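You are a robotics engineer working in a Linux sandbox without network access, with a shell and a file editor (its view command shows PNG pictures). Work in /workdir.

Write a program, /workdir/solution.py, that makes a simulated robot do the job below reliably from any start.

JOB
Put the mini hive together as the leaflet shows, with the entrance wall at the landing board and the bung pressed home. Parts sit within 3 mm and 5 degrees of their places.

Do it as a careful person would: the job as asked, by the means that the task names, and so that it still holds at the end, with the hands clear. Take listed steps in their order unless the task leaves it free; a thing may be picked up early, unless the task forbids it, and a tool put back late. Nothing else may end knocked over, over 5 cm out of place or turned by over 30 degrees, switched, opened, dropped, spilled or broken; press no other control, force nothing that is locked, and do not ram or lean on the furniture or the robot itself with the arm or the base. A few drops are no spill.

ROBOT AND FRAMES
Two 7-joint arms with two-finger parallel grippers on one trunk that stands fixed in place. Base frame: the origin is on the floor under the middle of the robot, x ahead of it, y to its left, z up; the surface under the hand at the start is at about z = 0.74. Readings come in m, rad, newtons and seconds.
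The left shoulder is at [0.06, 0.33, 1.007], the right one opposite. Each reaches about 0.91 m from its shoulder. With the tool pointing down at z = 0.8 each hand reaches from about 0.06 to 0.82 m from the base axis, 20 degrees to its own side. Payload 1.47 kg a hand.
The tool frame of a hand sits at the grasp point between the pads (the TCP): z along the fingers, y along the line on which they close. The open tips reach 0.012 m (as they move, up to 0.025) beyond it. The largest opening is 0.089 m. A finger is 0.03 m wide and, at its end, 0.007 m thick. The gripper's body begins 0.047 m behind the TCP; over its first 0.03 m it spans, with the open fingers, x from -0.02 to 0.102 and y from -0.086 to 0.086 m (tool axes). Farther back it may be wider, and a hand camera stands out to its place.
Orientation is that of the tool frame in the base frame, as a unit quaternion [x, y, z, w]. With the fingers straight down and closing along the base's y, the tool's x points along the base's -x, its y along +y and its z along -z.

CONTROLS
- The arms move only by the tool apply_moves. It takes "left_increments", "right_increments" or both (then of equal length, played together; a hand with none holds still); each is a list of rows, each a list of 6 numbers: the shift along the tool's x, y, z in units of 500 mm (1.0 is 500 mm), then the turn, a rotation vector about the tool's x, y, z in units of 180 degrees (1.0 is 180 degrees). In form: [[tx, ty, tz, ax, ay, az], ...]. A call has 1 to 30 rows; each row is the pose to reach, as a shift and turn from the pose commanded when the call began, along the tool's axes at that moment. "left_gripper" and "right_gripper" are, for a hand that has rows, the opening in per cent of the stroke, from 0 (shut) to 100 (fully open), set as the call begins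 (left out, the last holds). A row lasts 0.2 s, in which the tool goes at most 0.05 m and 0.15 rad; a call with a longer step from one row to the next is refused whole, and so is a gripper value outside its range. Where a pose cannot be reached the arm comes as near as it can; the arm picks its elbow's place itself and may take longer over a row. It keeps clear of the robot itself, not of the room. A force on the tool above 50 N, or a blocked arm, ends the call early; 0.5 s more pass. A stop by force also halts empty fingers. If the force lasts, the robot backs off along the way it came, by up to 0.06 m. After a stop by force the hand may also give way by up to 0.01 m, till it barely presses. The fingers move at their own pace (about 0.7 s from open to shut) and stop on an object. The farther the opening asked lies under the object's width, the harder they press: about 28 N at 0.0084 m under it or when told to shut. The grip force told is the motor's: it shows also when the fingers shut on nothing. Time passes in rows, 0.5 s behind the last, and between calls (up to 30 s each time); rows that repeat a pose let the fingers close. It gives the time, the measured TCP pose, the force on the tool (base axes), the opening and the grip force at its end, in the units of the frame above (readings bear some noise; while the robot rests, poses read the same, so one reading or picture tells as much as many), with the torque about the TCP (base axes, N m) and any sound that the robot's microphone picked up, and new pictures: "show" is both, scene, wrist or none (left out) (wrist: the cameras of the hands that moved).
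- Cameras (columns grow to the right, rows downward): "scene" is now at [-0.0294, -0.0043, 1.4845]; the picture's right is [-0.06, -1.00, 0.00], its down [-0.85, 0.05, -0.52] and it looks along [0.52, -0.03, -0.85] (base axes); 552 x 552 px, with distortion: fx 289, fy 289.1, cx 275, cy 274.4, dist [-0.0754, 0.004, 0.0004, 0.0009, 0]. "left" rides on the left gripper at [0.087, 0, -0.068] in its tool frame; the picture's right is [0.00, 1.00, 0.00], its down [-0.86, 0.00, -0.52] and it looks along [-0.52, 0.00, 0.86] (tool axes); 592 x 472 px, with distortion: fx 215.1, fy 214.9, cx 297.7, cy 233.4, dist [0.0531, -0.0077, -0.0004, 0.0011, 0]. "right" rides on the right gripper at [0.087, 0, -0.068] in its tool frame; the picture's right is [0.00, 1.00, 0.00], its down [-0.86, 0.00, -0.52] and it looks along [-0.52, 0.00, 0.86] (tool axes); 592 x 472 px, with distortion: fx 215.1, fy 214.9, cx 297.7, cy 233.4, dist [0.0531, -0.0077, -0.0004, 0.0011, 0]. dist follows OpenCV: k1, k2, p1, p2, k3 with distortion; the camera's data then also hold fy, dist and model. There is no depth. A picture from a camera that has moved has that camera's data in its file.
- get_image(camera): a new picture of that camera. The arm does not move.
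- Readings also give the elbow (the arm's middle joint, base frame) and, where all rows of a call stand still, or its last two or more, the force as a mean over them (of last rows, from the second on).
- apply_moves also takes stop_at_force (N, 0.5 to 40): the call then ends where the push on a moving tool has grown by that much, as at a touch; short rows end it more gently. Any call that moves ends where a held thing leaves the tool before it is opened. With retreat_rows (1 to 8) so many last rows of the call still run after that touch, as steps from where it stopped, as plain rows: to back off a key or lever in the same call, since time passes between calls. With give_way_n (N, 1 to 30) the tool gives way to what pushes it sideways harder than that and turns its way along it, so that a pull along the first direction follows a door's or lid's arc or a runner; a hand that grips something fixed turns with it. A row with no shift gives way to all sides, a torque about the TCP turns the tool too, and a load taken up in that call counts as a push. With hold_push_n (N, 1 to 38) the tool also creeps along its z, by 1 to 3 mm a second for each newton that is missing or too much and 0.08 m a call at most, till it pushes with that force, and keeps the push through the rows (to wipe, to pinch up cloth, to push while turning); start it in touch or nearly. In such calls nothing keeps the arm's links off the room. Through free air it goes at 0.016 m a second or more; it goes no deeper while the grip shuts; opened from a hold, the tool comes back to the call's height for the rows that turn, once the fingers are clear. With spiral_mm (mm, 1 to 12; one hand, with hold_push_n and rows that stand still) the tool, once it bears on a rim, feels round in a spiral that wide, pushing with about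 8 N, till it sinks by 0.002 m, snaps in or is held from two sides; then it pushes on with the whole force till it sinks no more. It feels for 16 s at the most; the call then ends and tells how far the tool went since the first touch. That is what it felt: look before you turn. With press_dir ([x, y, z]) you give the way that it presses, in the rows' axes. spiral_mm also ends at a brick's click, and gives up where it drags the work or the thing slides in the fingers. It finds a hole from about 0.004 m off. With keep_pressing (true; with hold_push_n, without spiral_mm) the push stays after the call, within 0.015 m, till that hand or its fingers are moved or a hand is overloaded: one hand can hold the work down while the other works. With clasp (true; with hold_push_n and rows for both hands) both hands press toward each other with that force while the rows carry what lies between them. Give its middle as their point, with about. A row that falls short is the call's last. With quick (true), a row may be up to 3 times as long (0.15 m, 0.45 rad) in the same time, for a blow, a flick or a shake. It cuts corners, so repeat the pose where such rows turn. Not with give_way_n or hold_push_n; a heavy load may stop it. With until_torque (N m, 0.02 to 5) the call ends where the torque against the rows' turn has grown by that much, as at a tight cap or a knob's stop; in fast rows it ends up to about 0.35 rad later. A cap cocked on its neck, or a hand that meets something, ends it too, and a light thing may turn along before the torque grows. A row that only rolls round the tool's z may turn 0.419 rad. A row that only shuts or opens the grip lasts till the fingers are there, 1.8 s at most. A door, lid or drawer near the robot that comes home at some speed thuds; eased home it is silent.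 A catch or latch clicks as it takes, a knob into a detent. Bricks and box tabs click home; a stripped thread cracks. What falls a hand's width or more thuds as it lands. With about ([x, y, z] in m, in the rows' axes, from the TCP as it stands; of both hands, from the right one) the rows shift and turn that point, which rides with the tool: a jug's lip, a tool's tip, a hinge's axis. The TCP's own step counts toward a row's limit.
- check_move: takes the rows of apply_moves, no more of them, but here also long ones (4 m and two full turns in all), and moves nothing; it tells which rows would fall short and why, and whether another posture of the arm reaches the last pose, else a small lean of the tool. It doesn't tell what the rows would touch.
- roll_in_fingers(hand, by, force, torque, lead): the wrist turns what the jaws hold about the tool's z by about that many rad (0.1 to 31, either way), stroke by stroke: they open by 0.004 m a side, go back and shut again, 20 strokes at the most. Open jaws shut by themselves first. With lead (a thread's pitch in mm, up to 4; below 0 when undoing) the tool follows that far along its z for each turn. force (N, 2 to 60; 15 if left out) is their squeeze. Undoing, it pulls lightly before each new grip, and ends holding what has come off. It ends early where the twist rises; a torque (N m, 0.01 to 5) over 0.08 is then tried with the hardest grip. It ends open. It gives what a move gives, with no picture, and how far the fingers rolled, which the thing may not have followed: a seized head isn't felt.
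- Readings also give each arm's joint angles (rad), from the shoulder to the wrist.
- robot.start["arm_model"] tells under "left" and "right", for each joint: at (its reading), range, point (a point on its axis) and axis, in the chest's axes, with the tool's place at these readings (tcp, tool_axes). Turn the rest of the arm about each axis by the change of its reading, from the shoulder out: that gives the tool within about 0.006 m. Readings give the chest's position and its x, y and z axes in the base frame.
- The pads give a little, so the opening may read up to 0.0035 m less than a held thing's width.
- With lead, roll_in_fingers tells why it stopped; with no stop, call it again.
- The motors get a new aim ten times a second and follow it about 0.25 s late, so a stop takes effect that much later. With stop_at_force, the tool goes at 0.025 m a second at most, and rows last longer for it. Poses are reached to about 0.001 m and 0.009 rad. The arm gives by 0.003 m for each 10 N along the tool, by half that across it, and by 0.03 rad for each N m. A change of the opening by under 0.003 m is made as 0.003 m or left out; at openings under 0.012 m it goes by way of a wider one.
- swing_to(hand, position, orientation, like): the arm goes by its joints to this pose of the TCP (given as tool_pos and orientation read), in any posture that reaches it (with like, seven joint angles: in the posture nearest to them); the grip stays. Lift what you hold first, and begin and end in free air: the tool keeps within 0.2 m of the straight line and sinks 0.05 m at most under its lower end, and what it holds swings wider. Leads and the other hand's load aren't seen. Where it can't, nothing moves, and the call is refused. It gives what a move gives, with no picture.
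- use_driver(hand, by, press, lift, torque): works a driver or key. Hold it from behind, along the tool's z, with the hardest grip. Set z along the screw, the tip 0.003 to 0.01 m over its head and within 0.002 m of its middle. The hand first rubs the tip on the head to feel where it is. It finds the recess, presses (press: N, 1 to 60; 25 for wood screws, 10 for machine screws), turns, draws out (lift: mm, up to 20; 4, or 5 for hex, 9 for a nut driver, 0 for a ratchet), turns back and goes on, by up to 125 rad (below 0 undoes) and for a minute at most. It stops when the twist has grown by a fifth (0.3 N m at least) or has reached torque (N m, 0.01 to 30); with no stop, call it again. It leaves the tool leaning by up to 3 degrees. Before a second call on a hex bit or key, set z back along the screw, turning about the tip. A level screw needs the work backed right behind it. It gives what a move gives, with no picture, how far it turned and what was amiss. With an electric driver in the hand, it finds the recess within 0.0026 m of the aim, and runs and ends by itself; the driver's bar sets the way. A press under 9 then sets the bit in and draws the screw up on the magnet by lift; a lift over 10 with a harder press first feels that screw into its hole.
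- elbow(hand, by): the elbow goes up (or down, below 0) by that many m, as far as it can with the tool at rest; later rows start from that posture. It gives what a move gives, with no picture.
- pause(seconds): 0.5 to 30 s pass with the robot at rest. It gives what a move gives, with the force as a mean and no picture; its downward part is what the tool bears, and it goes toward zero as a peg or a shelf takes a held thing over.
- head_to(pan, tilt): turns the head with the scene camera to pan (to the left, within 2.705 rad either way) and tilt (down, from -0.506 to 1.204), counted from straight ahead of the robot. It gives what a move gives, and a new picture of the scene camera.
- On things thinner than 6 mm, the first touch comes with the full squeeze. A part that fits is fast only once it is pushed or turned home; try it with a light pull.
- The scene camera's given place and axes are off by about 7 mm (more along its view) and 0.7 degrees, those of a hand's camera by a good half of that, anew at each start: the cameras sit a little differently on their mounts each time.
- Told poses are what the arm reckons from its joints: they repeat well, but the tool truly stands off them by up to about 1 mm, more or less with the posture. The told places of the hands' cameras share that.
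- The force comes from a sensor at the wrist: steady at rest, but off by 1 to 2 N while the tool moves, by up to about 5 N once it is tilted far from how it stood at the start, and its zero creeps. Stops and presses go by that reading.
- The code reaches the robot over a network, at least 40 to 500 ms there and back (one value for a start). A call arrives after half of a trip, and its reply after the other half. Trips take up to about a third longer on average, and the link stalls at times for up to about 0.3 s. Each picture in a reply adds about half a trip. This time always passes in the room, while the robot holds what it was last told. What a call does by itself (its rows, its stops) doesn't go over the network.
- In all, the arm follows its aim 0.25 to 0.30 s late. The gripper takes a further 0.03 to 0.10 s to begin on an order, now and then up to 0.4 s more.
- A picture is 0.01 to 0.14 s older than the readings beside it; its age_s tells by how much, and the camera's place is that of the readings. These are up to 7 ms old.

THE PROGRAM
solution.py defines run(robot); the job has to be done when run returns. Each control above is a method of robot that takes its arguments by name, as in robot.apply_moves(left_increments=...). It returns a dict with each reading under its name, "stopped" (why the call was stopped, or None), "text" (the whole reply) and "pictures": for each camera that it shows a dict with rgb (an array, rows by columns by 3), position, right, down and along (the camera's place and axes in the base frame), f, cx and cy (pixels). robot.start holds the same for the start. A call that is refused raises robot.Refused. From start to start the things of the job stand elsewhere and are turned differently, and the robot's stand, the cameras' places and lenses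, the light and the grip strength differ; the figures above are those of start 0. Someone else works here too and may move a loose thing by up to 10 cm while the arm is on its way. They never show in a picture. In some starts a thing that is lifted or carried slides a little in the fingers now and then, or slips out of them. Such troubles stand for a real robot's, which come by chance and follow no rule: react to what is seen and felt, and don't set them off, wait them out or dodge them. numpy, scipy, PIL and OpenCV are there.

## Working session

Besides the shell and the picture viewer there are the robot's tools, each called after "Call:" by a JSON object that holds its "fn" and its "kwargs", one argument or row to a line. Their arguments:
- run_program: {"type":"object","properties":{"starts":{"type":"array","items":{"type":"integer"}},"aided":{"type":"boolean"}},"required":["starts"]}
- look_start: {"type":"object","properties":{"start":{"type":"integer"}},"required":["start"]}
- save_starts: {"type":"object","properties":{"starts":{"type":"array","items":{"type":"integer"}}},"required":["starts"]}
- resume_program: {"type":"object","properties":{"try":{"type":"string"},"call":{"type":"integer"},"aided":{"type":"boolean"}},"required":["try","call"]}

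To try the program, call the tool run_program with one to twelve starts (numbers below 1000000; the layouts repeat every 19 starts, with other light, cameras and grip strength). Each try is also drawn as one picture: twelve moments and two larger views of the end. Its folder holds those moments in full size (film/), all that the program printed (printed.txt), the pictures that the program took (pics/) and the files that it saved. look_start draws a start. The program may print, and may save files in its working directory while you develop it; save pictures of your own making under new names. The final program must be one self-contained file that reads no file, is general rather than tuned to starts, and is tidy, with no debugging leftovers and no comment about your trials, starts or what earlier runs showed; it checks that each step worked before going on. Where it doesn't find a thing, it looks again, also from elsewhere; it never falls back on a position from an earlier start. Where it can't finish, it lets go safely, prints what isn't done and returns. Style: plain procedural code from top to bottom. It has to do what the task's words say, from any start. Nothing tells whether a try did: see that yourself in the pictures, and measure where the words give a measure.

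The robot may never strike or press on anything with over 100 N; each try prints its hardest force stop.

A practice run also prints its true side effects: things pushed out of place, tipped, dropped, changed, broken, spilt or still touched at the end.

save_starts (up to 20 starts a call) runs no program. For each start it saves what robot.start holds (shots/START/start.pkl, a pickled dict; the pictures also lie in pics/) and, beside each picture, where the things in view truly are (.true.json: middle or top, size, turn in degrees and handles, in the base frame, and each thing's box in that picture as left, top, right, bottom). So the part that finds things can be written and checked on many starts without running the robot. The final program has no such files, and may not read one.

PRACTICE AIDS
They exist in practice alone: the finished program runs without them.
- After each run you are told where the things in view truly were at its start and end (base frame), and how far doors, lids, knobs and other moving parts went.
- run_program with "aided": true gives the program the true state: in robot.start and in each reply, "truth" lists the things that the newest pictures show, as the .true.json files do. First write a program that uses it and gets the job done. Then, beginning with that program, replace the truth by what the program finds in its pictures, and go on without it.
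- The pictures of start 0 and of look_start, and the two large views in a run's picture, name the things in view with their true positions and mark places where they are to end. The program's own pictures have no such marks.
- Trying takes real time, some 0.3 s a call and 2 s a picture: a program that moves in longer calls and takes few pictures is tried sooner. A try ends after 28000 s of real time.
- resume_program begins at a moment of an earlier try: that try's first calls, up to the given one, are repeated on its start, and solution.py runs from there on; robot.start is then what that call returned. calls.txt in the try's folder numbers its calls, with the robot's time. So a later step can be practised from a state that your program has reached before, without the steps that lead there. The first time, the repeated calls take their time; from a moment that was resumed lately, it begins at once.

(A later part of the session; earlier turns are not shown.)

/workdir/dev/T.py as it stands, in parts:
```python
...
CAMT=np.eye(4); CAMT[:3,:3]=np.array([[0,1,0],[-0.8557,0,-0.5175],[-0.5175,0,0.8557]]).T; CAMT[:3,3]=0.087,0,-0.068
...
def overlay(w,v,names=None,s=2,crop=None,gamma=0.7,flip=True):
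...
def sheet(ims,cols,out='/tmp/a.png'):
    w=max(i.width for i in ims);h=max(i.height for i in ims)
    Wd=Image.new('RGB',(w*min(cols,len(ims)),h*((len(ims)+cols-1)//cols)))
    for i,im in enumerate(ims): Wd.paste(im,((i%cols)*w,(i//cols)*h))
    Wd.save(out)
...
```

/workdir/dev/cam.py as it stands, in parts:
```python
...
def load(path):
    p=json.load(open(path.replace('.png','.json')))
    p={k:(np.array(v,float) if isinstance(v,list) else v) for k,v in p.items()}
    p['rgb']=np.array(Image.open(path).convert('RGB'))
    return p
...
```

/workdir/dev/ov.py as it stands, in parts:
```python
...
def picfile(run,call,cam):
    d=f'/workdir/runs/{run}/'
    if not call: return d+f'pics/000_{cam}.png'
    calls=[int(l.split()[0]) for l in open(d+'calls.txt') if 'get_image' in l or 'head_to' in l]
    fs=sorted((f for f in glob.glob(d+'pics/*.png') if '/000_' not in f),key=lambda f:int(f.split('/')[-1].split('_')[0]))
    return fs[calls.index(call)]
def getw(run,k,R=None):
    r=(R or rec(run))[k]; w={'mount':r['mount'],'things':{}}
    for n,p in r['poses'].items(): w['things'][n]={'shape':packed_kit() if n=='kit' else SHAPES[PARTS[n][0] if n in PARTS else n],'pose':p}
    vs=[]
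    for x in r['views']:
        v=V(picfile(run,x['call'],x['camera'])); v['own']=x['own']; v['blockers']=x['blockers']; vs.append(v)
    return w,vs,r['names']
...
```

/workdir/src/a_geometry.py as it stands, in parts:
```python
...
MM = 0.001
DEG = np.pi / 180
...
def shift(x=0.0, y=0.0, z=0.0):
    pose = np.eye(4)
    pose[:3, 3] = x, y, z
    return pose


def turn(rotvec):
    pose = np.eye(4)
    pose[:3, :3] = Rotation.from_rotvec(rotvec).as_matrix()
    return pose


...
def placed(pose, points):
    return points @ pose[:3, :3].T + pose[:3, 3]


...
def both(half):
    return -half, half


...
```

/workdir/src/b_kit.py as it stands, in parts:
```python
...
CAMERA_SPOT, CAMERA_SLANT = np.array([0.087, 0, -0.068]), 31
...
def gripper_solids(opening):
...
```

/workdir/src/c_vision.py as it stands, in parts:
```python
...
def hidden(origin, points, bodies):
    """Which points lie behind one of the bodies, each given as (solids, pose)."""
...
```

```bash
cd /workdir/dev; grep -n -E "search#|fit#|SLID" ../runs/013_start2/log.txt | grep -B3 SLID | cut -c1-130 | head -12; cat > g3.py <<'E'
from ov import *
import sys
ims=[]
for a in sys.argv[1:]:
    run,k=a.split(':'); w,vs,names=getw(run,int(k)); v=vs[0]
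    ims.append(overlay(w,v,names,s=2,crop=(150,60,450,472)))
sheet(ims,3)
E
python3 g3.py 013_start5:45 013_start5:46 013_start5:49; cp /tmp/a.png /tmp/b.png; python3 ov.py 013_start14 50; python3 -c "
from PIL import Image
Image.open('/tmp/a.png').resize((888,708)).save('/tmp/a.png')"
```

```text
23:  30    64    search#15 entrance wall q0.64 n112 [477.9 -51.8 902.6] yaw 0.3 tilt 1.2 0.3s
24:  30    64    fit#16 entrance wall q0.44 n121 [-0.7 0.1 0.0 | 0.04 0.04 0.13]
25:  30    64    fit#17 hive floor q0.88 n280 [-0.3 -1.1 0.2 | -0.05 0.05 0.04]
26:  30    64    off seat [0.8 -0.8 130.0 | -1.12 0.03 0.21] SLID [0.1 -0.4 5.0 | 0.07 -0.98 0.12]
--
68:  81   168    search#33 entrance wall q0.79 n120 [475.  -49.9 879.3] yaw -0.0 tilt 0.4 0.3s
69:  81   168    fit#34 entrance wall q0.66 n112 [0.2 0.2 -0.3 | 0.01 0.06 0.01]
70:  81   168    fit#35 hive floor q0.89 n312 [0.2 -0.2 0.1 | 0.00 0.01 0.01]
71:  81   168    off seat [-1.2 0.7 106.2 | 0.47 -0.30 -0.05] SLID [0.1 -0.8 -4.0 | -0.21 0.81 -0.13]
--
118: 140   252    search#56 first short wall q0.71 n52 [ 539.8 -144.3  889. ] yaw 0.0 tilt 0.2 0.3s
119: 140   252    fit#57 first short wall q0.61 n119 [0.1 -1.2 -0.2 | -0.25 -0.03 0.08]
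```

View /tmp/b.png

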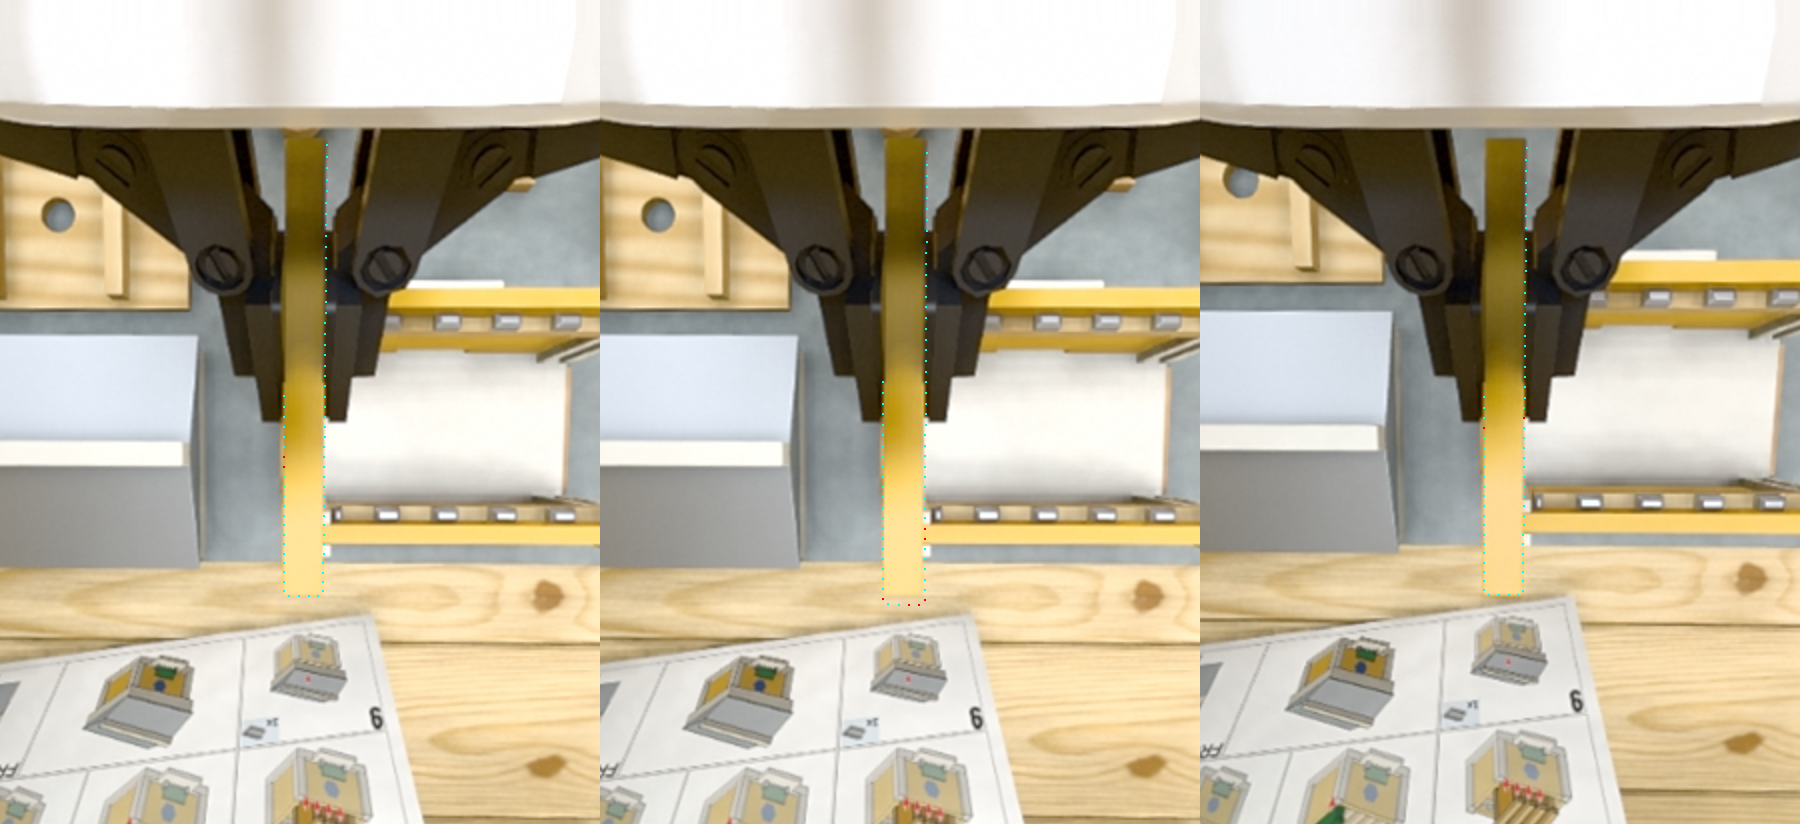

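View /tmp/a.png

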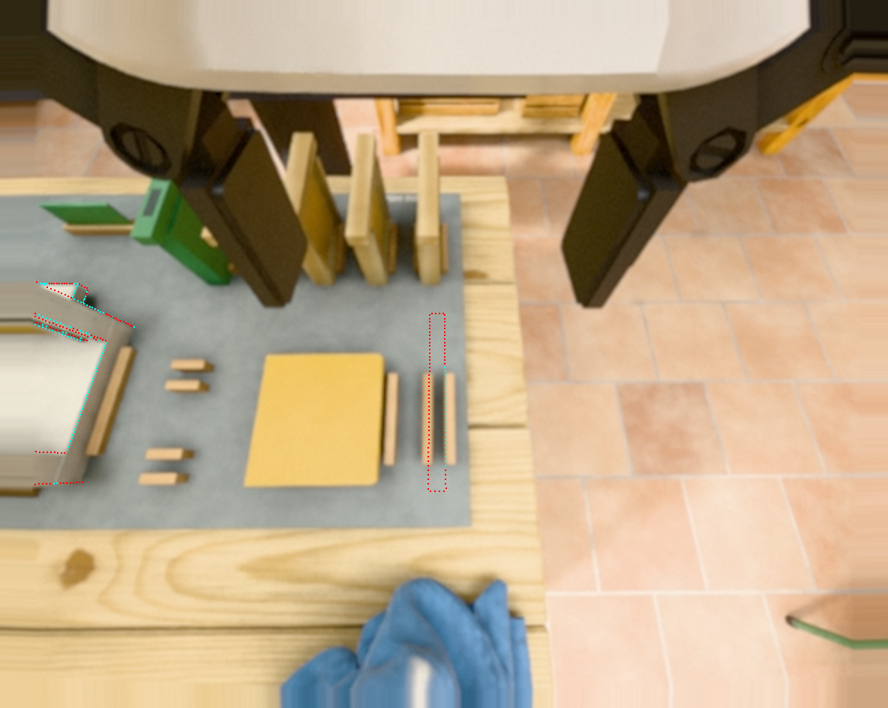

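```bash
cd /workdir/dev; grep -v swingx ../runs/013_start14/log.txt | sed -n '/STATE 1/,/STATE 3/p' | grep -E "STATE|PLAN|swing|TEXT|STOP|fingers|HOME|SLID|fit#.*short wall" | cut -c1-140; ls ../runs/013_start14/pics/*.png | xargs -n1 basename | tr '\n' ' '; ls ../runs/013_start14/film; grep get_image ../runs/013_start14/calls.txt | awk '{printf "%s ",$1}'
```

```text
  51   100 ==== STATE 1 plain long wall
  51   100 PLAN plain long wall left cost 21.8 lean 58 x [ 0.  -0.5  0.8] tcp [ -4.  46. 103.]
  58   110    fingers 0.0 -> 18.0 F [0.2, 0.3, 1.0]
  79   137    off seat [0.4 -5.7 112.8 | -6.32 0.09 -0.13] SLID [3.8 0.4 0.6 | 0.08 -5.81 -0.00]
  81   140    TEXT left hand out of reach, approached as far as the arm can: row 1 (row 1: the arm is stretched; short by 0.004 m and 0.017 
  83   142    TEXT left hand out of reach, approached as far as the arm can: row 1 (row 1: the arm is stretched; short by 0.004 m and 0.0 ra
  84   143    TEXT left hand out of reach, approached as far as the arm can: row 1 (row 1: the arm is stretched; short by 0.003 m and 0.0 ra
  85   144    TEXT left hand out of reach, approached as far as the arm can: row 1 (row 1: the arm is stretched; short by 0.004 m and 0.017 
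  86   145    TEXT left hand out of reach, approached as far as the arm can: row 1 (row 1: the arm is stretched; short by 0.003 m and 0.0 ra
  92   160    fingers 23.0 -> 23.1 F [0.2, 0.1, 0.4]
  95   163 HOME plain long wall [0.6 0.1 0.3 | -0.25 -0.02 0.06]
  96   164 ==== STATE 2 first short wall
  96   164 PLAN first short wall left cost 8.1 lean 43 x [0.7 0.  0.7] tcp [-17.   0. 100.]
  98   168    fit#37 first short wall q0.91 n51 [0.1 -0.3 0.1 | -0.00 0.00 -0.03]
 100   170    fit#38 first short wall q0.86 n91 [-0.0 0.1 -0.0 | -0.03 -0.00 -0.01]
 103   174    fingers 0.0 -> 9.9 F [0.8, -3.0, -0.5]
 105   176    fingers 15.0 -> 15.2 F [0.6, -0.3, -0.5]
 114   194    swing left
 115   194 PLAN first short wall left cost 8.2 lean 43 x [0.7 0.  0.7] tcp [-17.   0. 100.]
 117   200    fit#40 first short wall q0.98 n47 [-0.1 0.9 0.1 | -0.00 0.00 -0.02]
 119   201    fit#41 first short wall q0.97 n38 [0.1 -0.7 -0.0 | 0.00 -0.00 -0.10]
 122   205    fingers 0.0 -> 9.9 F [0.8, -0.2, 0.2]
 126   212    fit#43 first short wall q0.89 n48 [-0.3 0.3 -0.2 | -0.00 0.03 0.04]
 129   214    fit#46 first short wall q0.85 n67 [-0.4 0.9 -0.2 | -0.01 0.03 0.02]
 136   230    fingers 15.0 -> 15.2 F [0.1, -0.5, -0.4]
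 139   233    fit#49 first short wall q0.87 n78 [0.0 -0.4 1.5 | 0.14 -0.04 0.11]
 139   233 HOME first short wall [-0.1 -0.1 1.7 | 0.19 -0.02 -0.03]
 140   234 ==== STATE 3 second short wall
000_left.png 000_right.png 000_scene.png 004_right.png 007_right.png 009_right.png 012_right.png 014_right.png 019_left.png 021_left.png 024_left.png 026_left.png 029_left.png 031_left.png 040_left.png 043_left.png 063_left.png 067_left.png 069_left.png 077_left.png 081_left.png 097_left.png 116_left.png 120_left.png 122_left.png 135_left.png 137_left.png 139_left.png 142_left.png 144_left.png 152_left.png 155_left.png 166_left.png 170_left.png 176_left.png 179_left.png 181_left.png 187_right.png 189_right.png 191_right.png 00_0s.png
01_19s.png
02_38s.png
03_66s.png
04_83s.png
05_104s.png
06_123s.png
07_146s.png
08_173s.png
09_200s.png
10_239s.png
11_276s.png
3 5 7 9 11 14 16 18 20 22 24 31 34 50 53 55 62 65 79 95 98 100 111 113 115 117 119 126 129 139 142 148 150 152 157 159 161 
```

View /workdir/runs/013_start14/film.png

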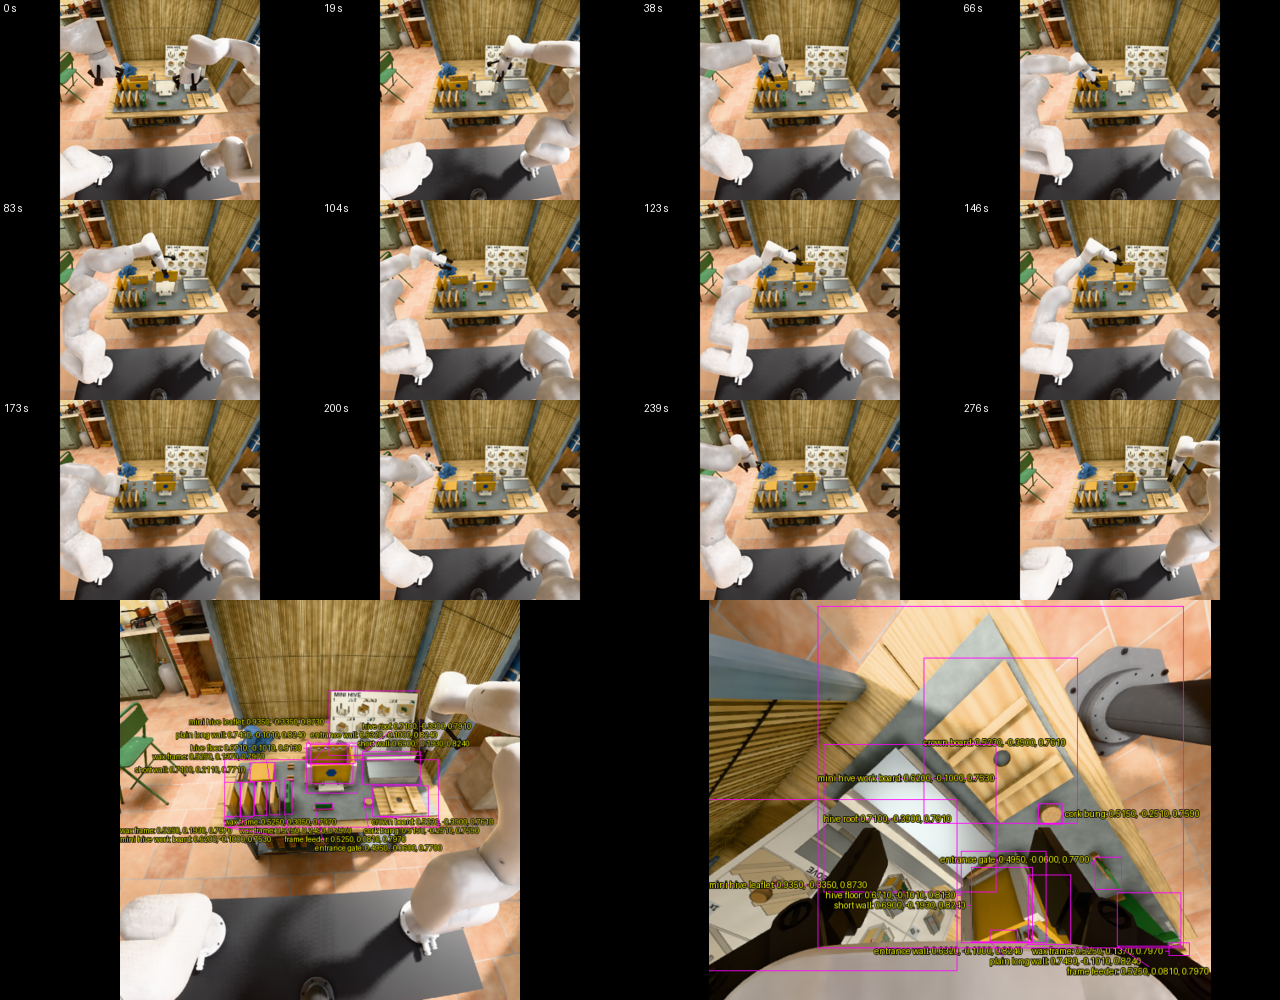

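```bash
cd /workdir/dev; sed -n '/STATE 1/,/STATE 3/p' ../runs/013_start14/log.txt | cut -c1-210 | head -62; python3 - <<'E'
from ov import *
run='013_start14'
ims=[Image.open(picfile(run,c,'left')).rotate(180) for c in (100,111,113,115,117,119)]
sheet(ims,3)
E
```

```text
  51   100 ==== STATE 1 plain long wall
  51   100 PLAN plain long wall left cost 21.8 lean 58 x [ 0.  -0.5  0.8] tcp [ -4.  46. 103.]
  53   104    fit#24 plain long wall q0.95 n88 [0.2 0.6 0.0 | 0.00 0.01 0.02]
  55   106    fit#25 plain long wall q0.95 n116 [0.1 0.8 0.0 | -0.01 0.01 -0.04]
  57   109    lower free left 0.4 step 5 F [0.4, 0.3, 0.6] M [0.07, 0.03, -0.03]
  58   110    fingers 0.0 -> 18.0 F [0.2, 0.3, 1.0]
  62   116    search#26 plain long wall q0.91 n97 [751.8 -99.1 896.8] yaw -0.1 tilt 0.3 0.4s
  62   116    fit#27 plain long wall q0.91 n98 [0.2 -0.3 0.3 | -0.08 0.01 0.00]
  62   116    fit#28 hive floor q0.76 n69 [-0.3 0.3 0.3 | -0.01 0.00 -0.01]
  62   116    off seat [0.1 -0.5 124.8 | 0.06 0.07 -0.17] 
  64   119    lower free left 0.4 step 5 F [0.5, 0.2, -0.5] M [0.09, 0.04, -0.06]
  65   119    search#29 plain long wall q0.91 n97 [751.3 -99.9 881.3] yaw -0.0 tilt 0.5 0.3s
  65   119    fit#30 plain long wall q0.91 n98 [0.2 -0.0 0.0 | -0.01 0.00 -0.07]
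  65   119    fit#31 hive floor q0.73 n78 [0.2 -0.3 0.0 | -0.01 0.01 -0.06]
  65   119    off seat [-0.5 -0.1 110.1 | 0.02 0.03 -0.07] 
  74   131    lower TOUCH left 1.9 step 1 F [0.4, 0.6, 0.2] M [0.01, 0.02, -0.02]
  75   132    lower TOUCH left 92.7 step 4 F [0.2, 2.2, 1.1] M [0.15, 0.06, -0.07]
  76   134    lower TOUCH left 90.4 step 4 F [-0.4, 1.5, 0.3] M [0.09, 0.1, -0.1]
  77   135    lower TOUCH left 86.5 step 4 F [-0.3, 3.3, 0.4] M [0.21, 0.07, -0.05]
  79   137    search#32 plain long wall q0.92 n111 [ 752.9 -104.4  884.8] yaw -0.3 tilt 6.4 0.4s
  79   137    fit#33 plain long wall q0.79 n104 [0.4 -0.1 0.2 | -0.05 0.00 -0.09]
  79   137    fit#34 hive floor q0.75 n80 [0.7 -0.1 -0.2 | -0.00 0.01 -0.23]
  79   137    off seat [0.4 -5.7 112.8 | -6.32 0.09 -0.13] SLID [3.8 0.4 0.6 | 0.08 -5.81 -0.00]
  81   140    TEXT left hand out of reach, approached as far as the arm can: row 1 (row 1: the arm is stretched; short by 0.004 m and 0.017 rad)
  83   142    TEXT left hand out of reach, approached as far as the arm can: row 1 (row 1: the arm is stretched; short by 0.004 m and 0.0 rad)
  84   143    TEXT left hand out of reach, approached as far as the arm can: row 1 (row 1: the arm is stretched; short by 0.003 m and 0.0 rad)
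  85   144    TEXT left hand out of reach, approached as far as the arm can: row 1 (row 1: the arm is stretched; short by 0.004 m and 0.017 rad)
  86   145    TEXT left hand out of reach, approached as far as the arm can: row 1 (row 1: the arm is stretched; short by 0.003 m and 0.0 rad)
  89   150    lower free left -2.0 step 1 F [0.3, 0.0, -0.5] M [0.1, 0.03, -0.02]
  90   156    lower free left -1.9 step 4 F [-0.3, 2.2, 0.6] M [0.05, 0.1, -0.05]
  91   158    lower free left 2.2 step 1 F [-2.1, 3.6, 5.1] M [-0.02, 0.21, -0.02]
  92   160    fingers 23.0 -> 23.1 F [0.2, 0.1, 0.4]
  95   163    fit#35 hive floor q0.83 n237 [-0.3 -0.2 0.1 | 0.03 0.08 -0.05]
  95   163    fit#36 plain long wall q0.91 n124 [0.4 -0.2 0.3 | -0.22 0.06 0.01]
  95   163 HOME plain long wall [0.6 0.1 0.3 | -0.25 -0.02 0.06]
  96   164 ==== STATE 2 first short wall
  96   164 PLAN first short wall left cost 8.1 lean 43 x [0.7 0.  0.7] tcp [-17.   0. 100.]
  98   168    fit#37 first short wall q0.91 n51 [0.1 -0.3 0.1 | -0.00 0.00 -0.03]
 100   170    fit#38 first short wall q0.86 n91 [-0.0 0.1 -0.0 | -0.03 -0.00 -0.01]
 102   173    lower free left -5.6 step 5 F [0.5, -0.6, -0.2] M [0.07, 0.02, 0.07]
 103   174    fingers 0.0 -> 9.9 F [0.8, -3.0, -0.5]
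 104   175 MISHAP the left hand was stopped: the pose is out of reach
 105   176    fingers 15.0 -> 15.2 F [0.6, -0.3, -0.5]
 114   194    swing left
 115   194    search#39 first short wall q0.91 n170 [708.5 313.9 749.9] yaw 0.2 tilt 0.3 0.8s
 115   194 PLAN first short wall left cost 8.2 lean 43 x [0.7 0.  0.7] tcp [-17.   0. 100.]
 117   200    fit#40 first short wall q0.98 n47 [-0.1 0.9 0.1 | -0.00 0.00 -0.02]
 119   201    fit#41 first short wall q0.97 n38 [0.1 -0.7 -0.0 | 0.00 -0.00 -0.10]
 121   204    lower free left -0.8 step 5 F [0.3, -0.1, -0.4] M [0.02, -0.01, 0.03]
 122   205    fingers 0.0 -> 9.9 F [0.8, -0.2, 0.2]
 126   212    search#42 first short wall q0.92 n50 [ 691.1 -190.6  897.3] yaw -0.3 tilt 1.8 0.2s
 126   212    fit#43 first short wall q0.89 n48 [-0.3 0.3 -0.2 | -0.00 0.03 0.04]
 126   212    fit#44 hive floor q0.77 n167 [-1.0 -1.3 -0.2 | -0.02 -0.01 0.12]
 126   212    off seat [-0.6 1.5 125.7 | 0.05 -0.24 -0.19] 
 128   214    lower free left 1.2 step 5 F [0.6, -0.2, -0.9] M [0.03, 0.02, 0.04]
 129   214    search#45 first short wall q0.87 n67 [ 691.8 -191.9  881.5] yaw -0.3 tilt 2.1 0.2s
 129   214    fit#46 first short wall q0.85 n67 [-0.4 0.9 -0.2 | -0.01 0.03 0.02]
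 129   214    fit#47 hive floor q0.78 n200 [-0.0 0.5 -0.1 | -0.01 -0.02 -0.02]
 129   214    off seat [-0.6 -0.2 111.3 | 0.06 -0.22 -0.19] 
 133   220    lower free left 1.0 step 1 F [0.5, -0.1, -1.0] M [0.12, 0.01, 0.06]
 134   226    lower free left 1.8 step 4 F [0.6, 1.9, 0.3] M [0.14, 0.06, 0.04]
 135   228    lower free left 3.9 step 1 F [-0.5, 2.9, 2.4] M [0.14, 0.08, 0.07]
```

View /tmp/a.png

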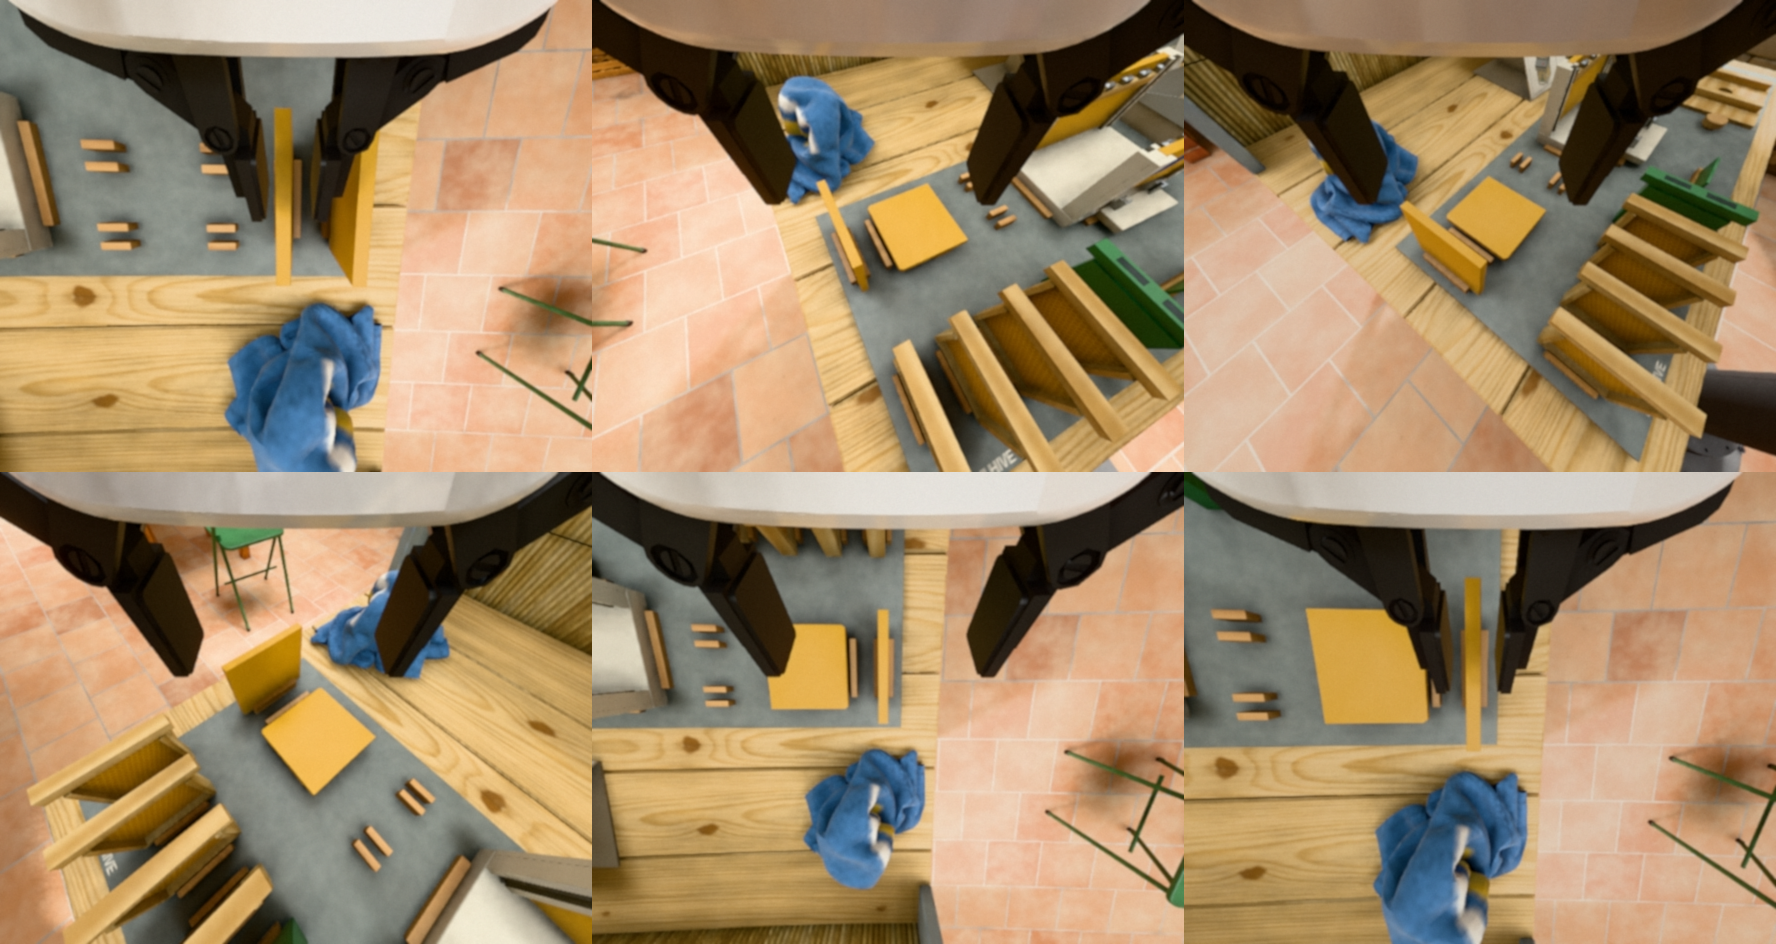

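```bash
cd /workdir/dev; cat > w1.py <<'E'
from T import *
pts=np.array([p for xs,ys,zs in ((both(85),both(104),(20,127)),(both(62),both(92),(240,))) for p in itertools.product(xs,ys,zs)]+[(0,0,240),(0,0,130),(-62,0,240),(0,-92,240),(0,92,240)])*MM
for d,h in ((0.3,0.28),(0.36,0.28)):
  print(d,h)
  for lean in (0,10,20,30,40,50):
    row=[]
    for spin in (0,30,45,60,75,90):
        tool=turn(Z*45*DEG)@shift(x=-d,z=h)@turn(Y*(180-lean)*DEG)@turn(Z*spin*DEG)@shift(*-CAMERA_SPOT)
        eye=tool@CAMT; a=placed(np.linalg.inv(eye),pts); uv=a[:,:2]/a[:,2:]*215
        out=((abs(uv)>(285,225)).any(1)|(a[:,2]<0)).sum(); hid=hidden(eye[:3,3],pts,[(gripper_solids(0.0),tool)]).sum()
        tip=placed(tool,np.array([0,0,0.025]))
        row.append('o%d h%d r%.2f z%.2f'%(out,hid,np.hypot(*tip[:2]),tip[2]))
    print(lean,' | '.join(row))
E
python3 w1.py; python3 -c "
import pickle;s=pickle.load(open('/workdir/shots/0/start.pkl','rb'));print(list(s));import numpy as np;m=s['arm_model']['left'];print(np.round(m['point'],3),np.round(m['tcp'],3),np.round(m['range'],2))"
```

```text
0.3 0.28
0 o8 h11 r0.21 z0.19 | o7 h9 r0.23 z0.19 | o8 h5 r0.25 z0.19 | o11 h2 r0.27 z0.19 | o13 h0 r0.29 z0.19 | o14 h0 r0.31 z0.19
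10 o0 h10 r0.20 z0.20 | o0 h7 r0.21 z0.20 | o3 h2 r0.23 z0.20 | o6 h0 r0.25 z0.20 | o10 h0 r0.27 z0.19 | o13 h0 r0.30 z0.19
20 o0 h7 r0.19 z0.22 | o0 h3 r0.20 z0.22 | o1 h0 r0.22 z0.21 | o4 h0 r0.24 z0.21 | o6 h0 r0.26 z0.20 | o11 h0 r0.28 z0.19
30 o0 h3 r0.18 z0.24 | o0 h1 r0.19 z0.24 | o0 h0 r0.21 z0.23 | o1 h0 r0.23 z0.22 | o5 h0 r0.25 z0.21 | o7 h0 r0.27 z0.20
40 o0 h1 r0.17 z0.26 | o0 h1 r0.19 z0.26 | o0 h0 r0.20 z0.25 | o0 h0 r0.22 z0.24 | o3 h0 r0.24 z0.22 | o3 h0 r0.26 z0.21
50 o1 h0 r0.17 z0.29 | o0 h0 r0.19 z0.28 | o0 h0 r0.20 z0.27 | o1 h0 r0.21 z0.25 | o2 h0 r0.23 z0.24 | o3 h0 r0.24 z0.22
0.36 0.28
0 o8 h14 r0.27 z0.19 | o8 h11 r0.29 z0.19 | o9 h5 r0.30 z0.19 | o12 h1 r0.33 z0.19 | o13 h0 r0.35 z0.19 | o15 h0 r0.37 z0.19
10 o0 h11 r0.26 z0.20 | o0 h8 r0.27 z0.20 | o3 h1 r0.29 z0.20 | o7 h0 r0.31 z0.20 | o12 h0 r0.33 z0.19 | o13 h0 r0.35 z0.19
20 o0 h9 r0.25 z0.22 | o0 h3 r0.26 z0.22 | o1 h0 r0.28 z0.21 | o4 h0 r0.30 z0.21 | o7 h0 r0.32 z0.20 | o11 h0 r0.34 z0.19
30 o0 h5 r0.24 z0.24 | o0 h2 r0.25 z0.24 | o0 h0 r0.27 z0.23 | o1 h0 r0.29 z0.22 | o4 h0 r0.31 z0.21 | o8 h0 r0.33 z0.20
40 o0 h1 r0.23 z0.26 | o0 h1 r0.25 z0.26 | o0 h0 r0.26 z0.25 | o0 h0 r0.28 z0.24 | o0 h0 r0.30 z0.22 | o3 h0 r0.31 z0.21
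50 o0 h0 r0.23 z0.29 | o0 h0 r0.24 z0.28 | o0 h0 r0.26 z0.27 | o0 h0 r0.27 z0.25 | o0 h0 r0.29 z0.24 | o3 h0 r0.30 z0.22
['stopped', 'text', 't', 'left_tool_pos', 'left_orientation', 'left_wrist_force', 'left_moment', 'left_gripper_width', 'left_grasp_force', 'left_joint angles', 'left_elbow', 'right_tool_pos', 'right_orientation', 'right_wrist_force', 'right_moment', 'right_gripper_width', 'right_grasp_force', 'right_joint angles', 'right_elbow', 'chest position', 'chest axes', 'head pan, tilt', 'pictures', 'arm_model']
[[ 0.06   0.33   0.   ]
 [ 0.06   0.33   0.   ]
 [-0.008  0.524  0.209]
 [ 0.032  0.507  0.238]
 [ 0.31   0.326  0.355]
 [ 0.31   0.326  0.355]
 [ 0.369  0.279  0.258]] [0.369 0.279 0.108] [[-3.05  3.05]
 [-2.02  2.06]
 [-3.05  3.05]
 [-0.05  3.16]
 [-3.05  3.05]
 [-1.66  3.11]
 [-3.05  3.05]]
```

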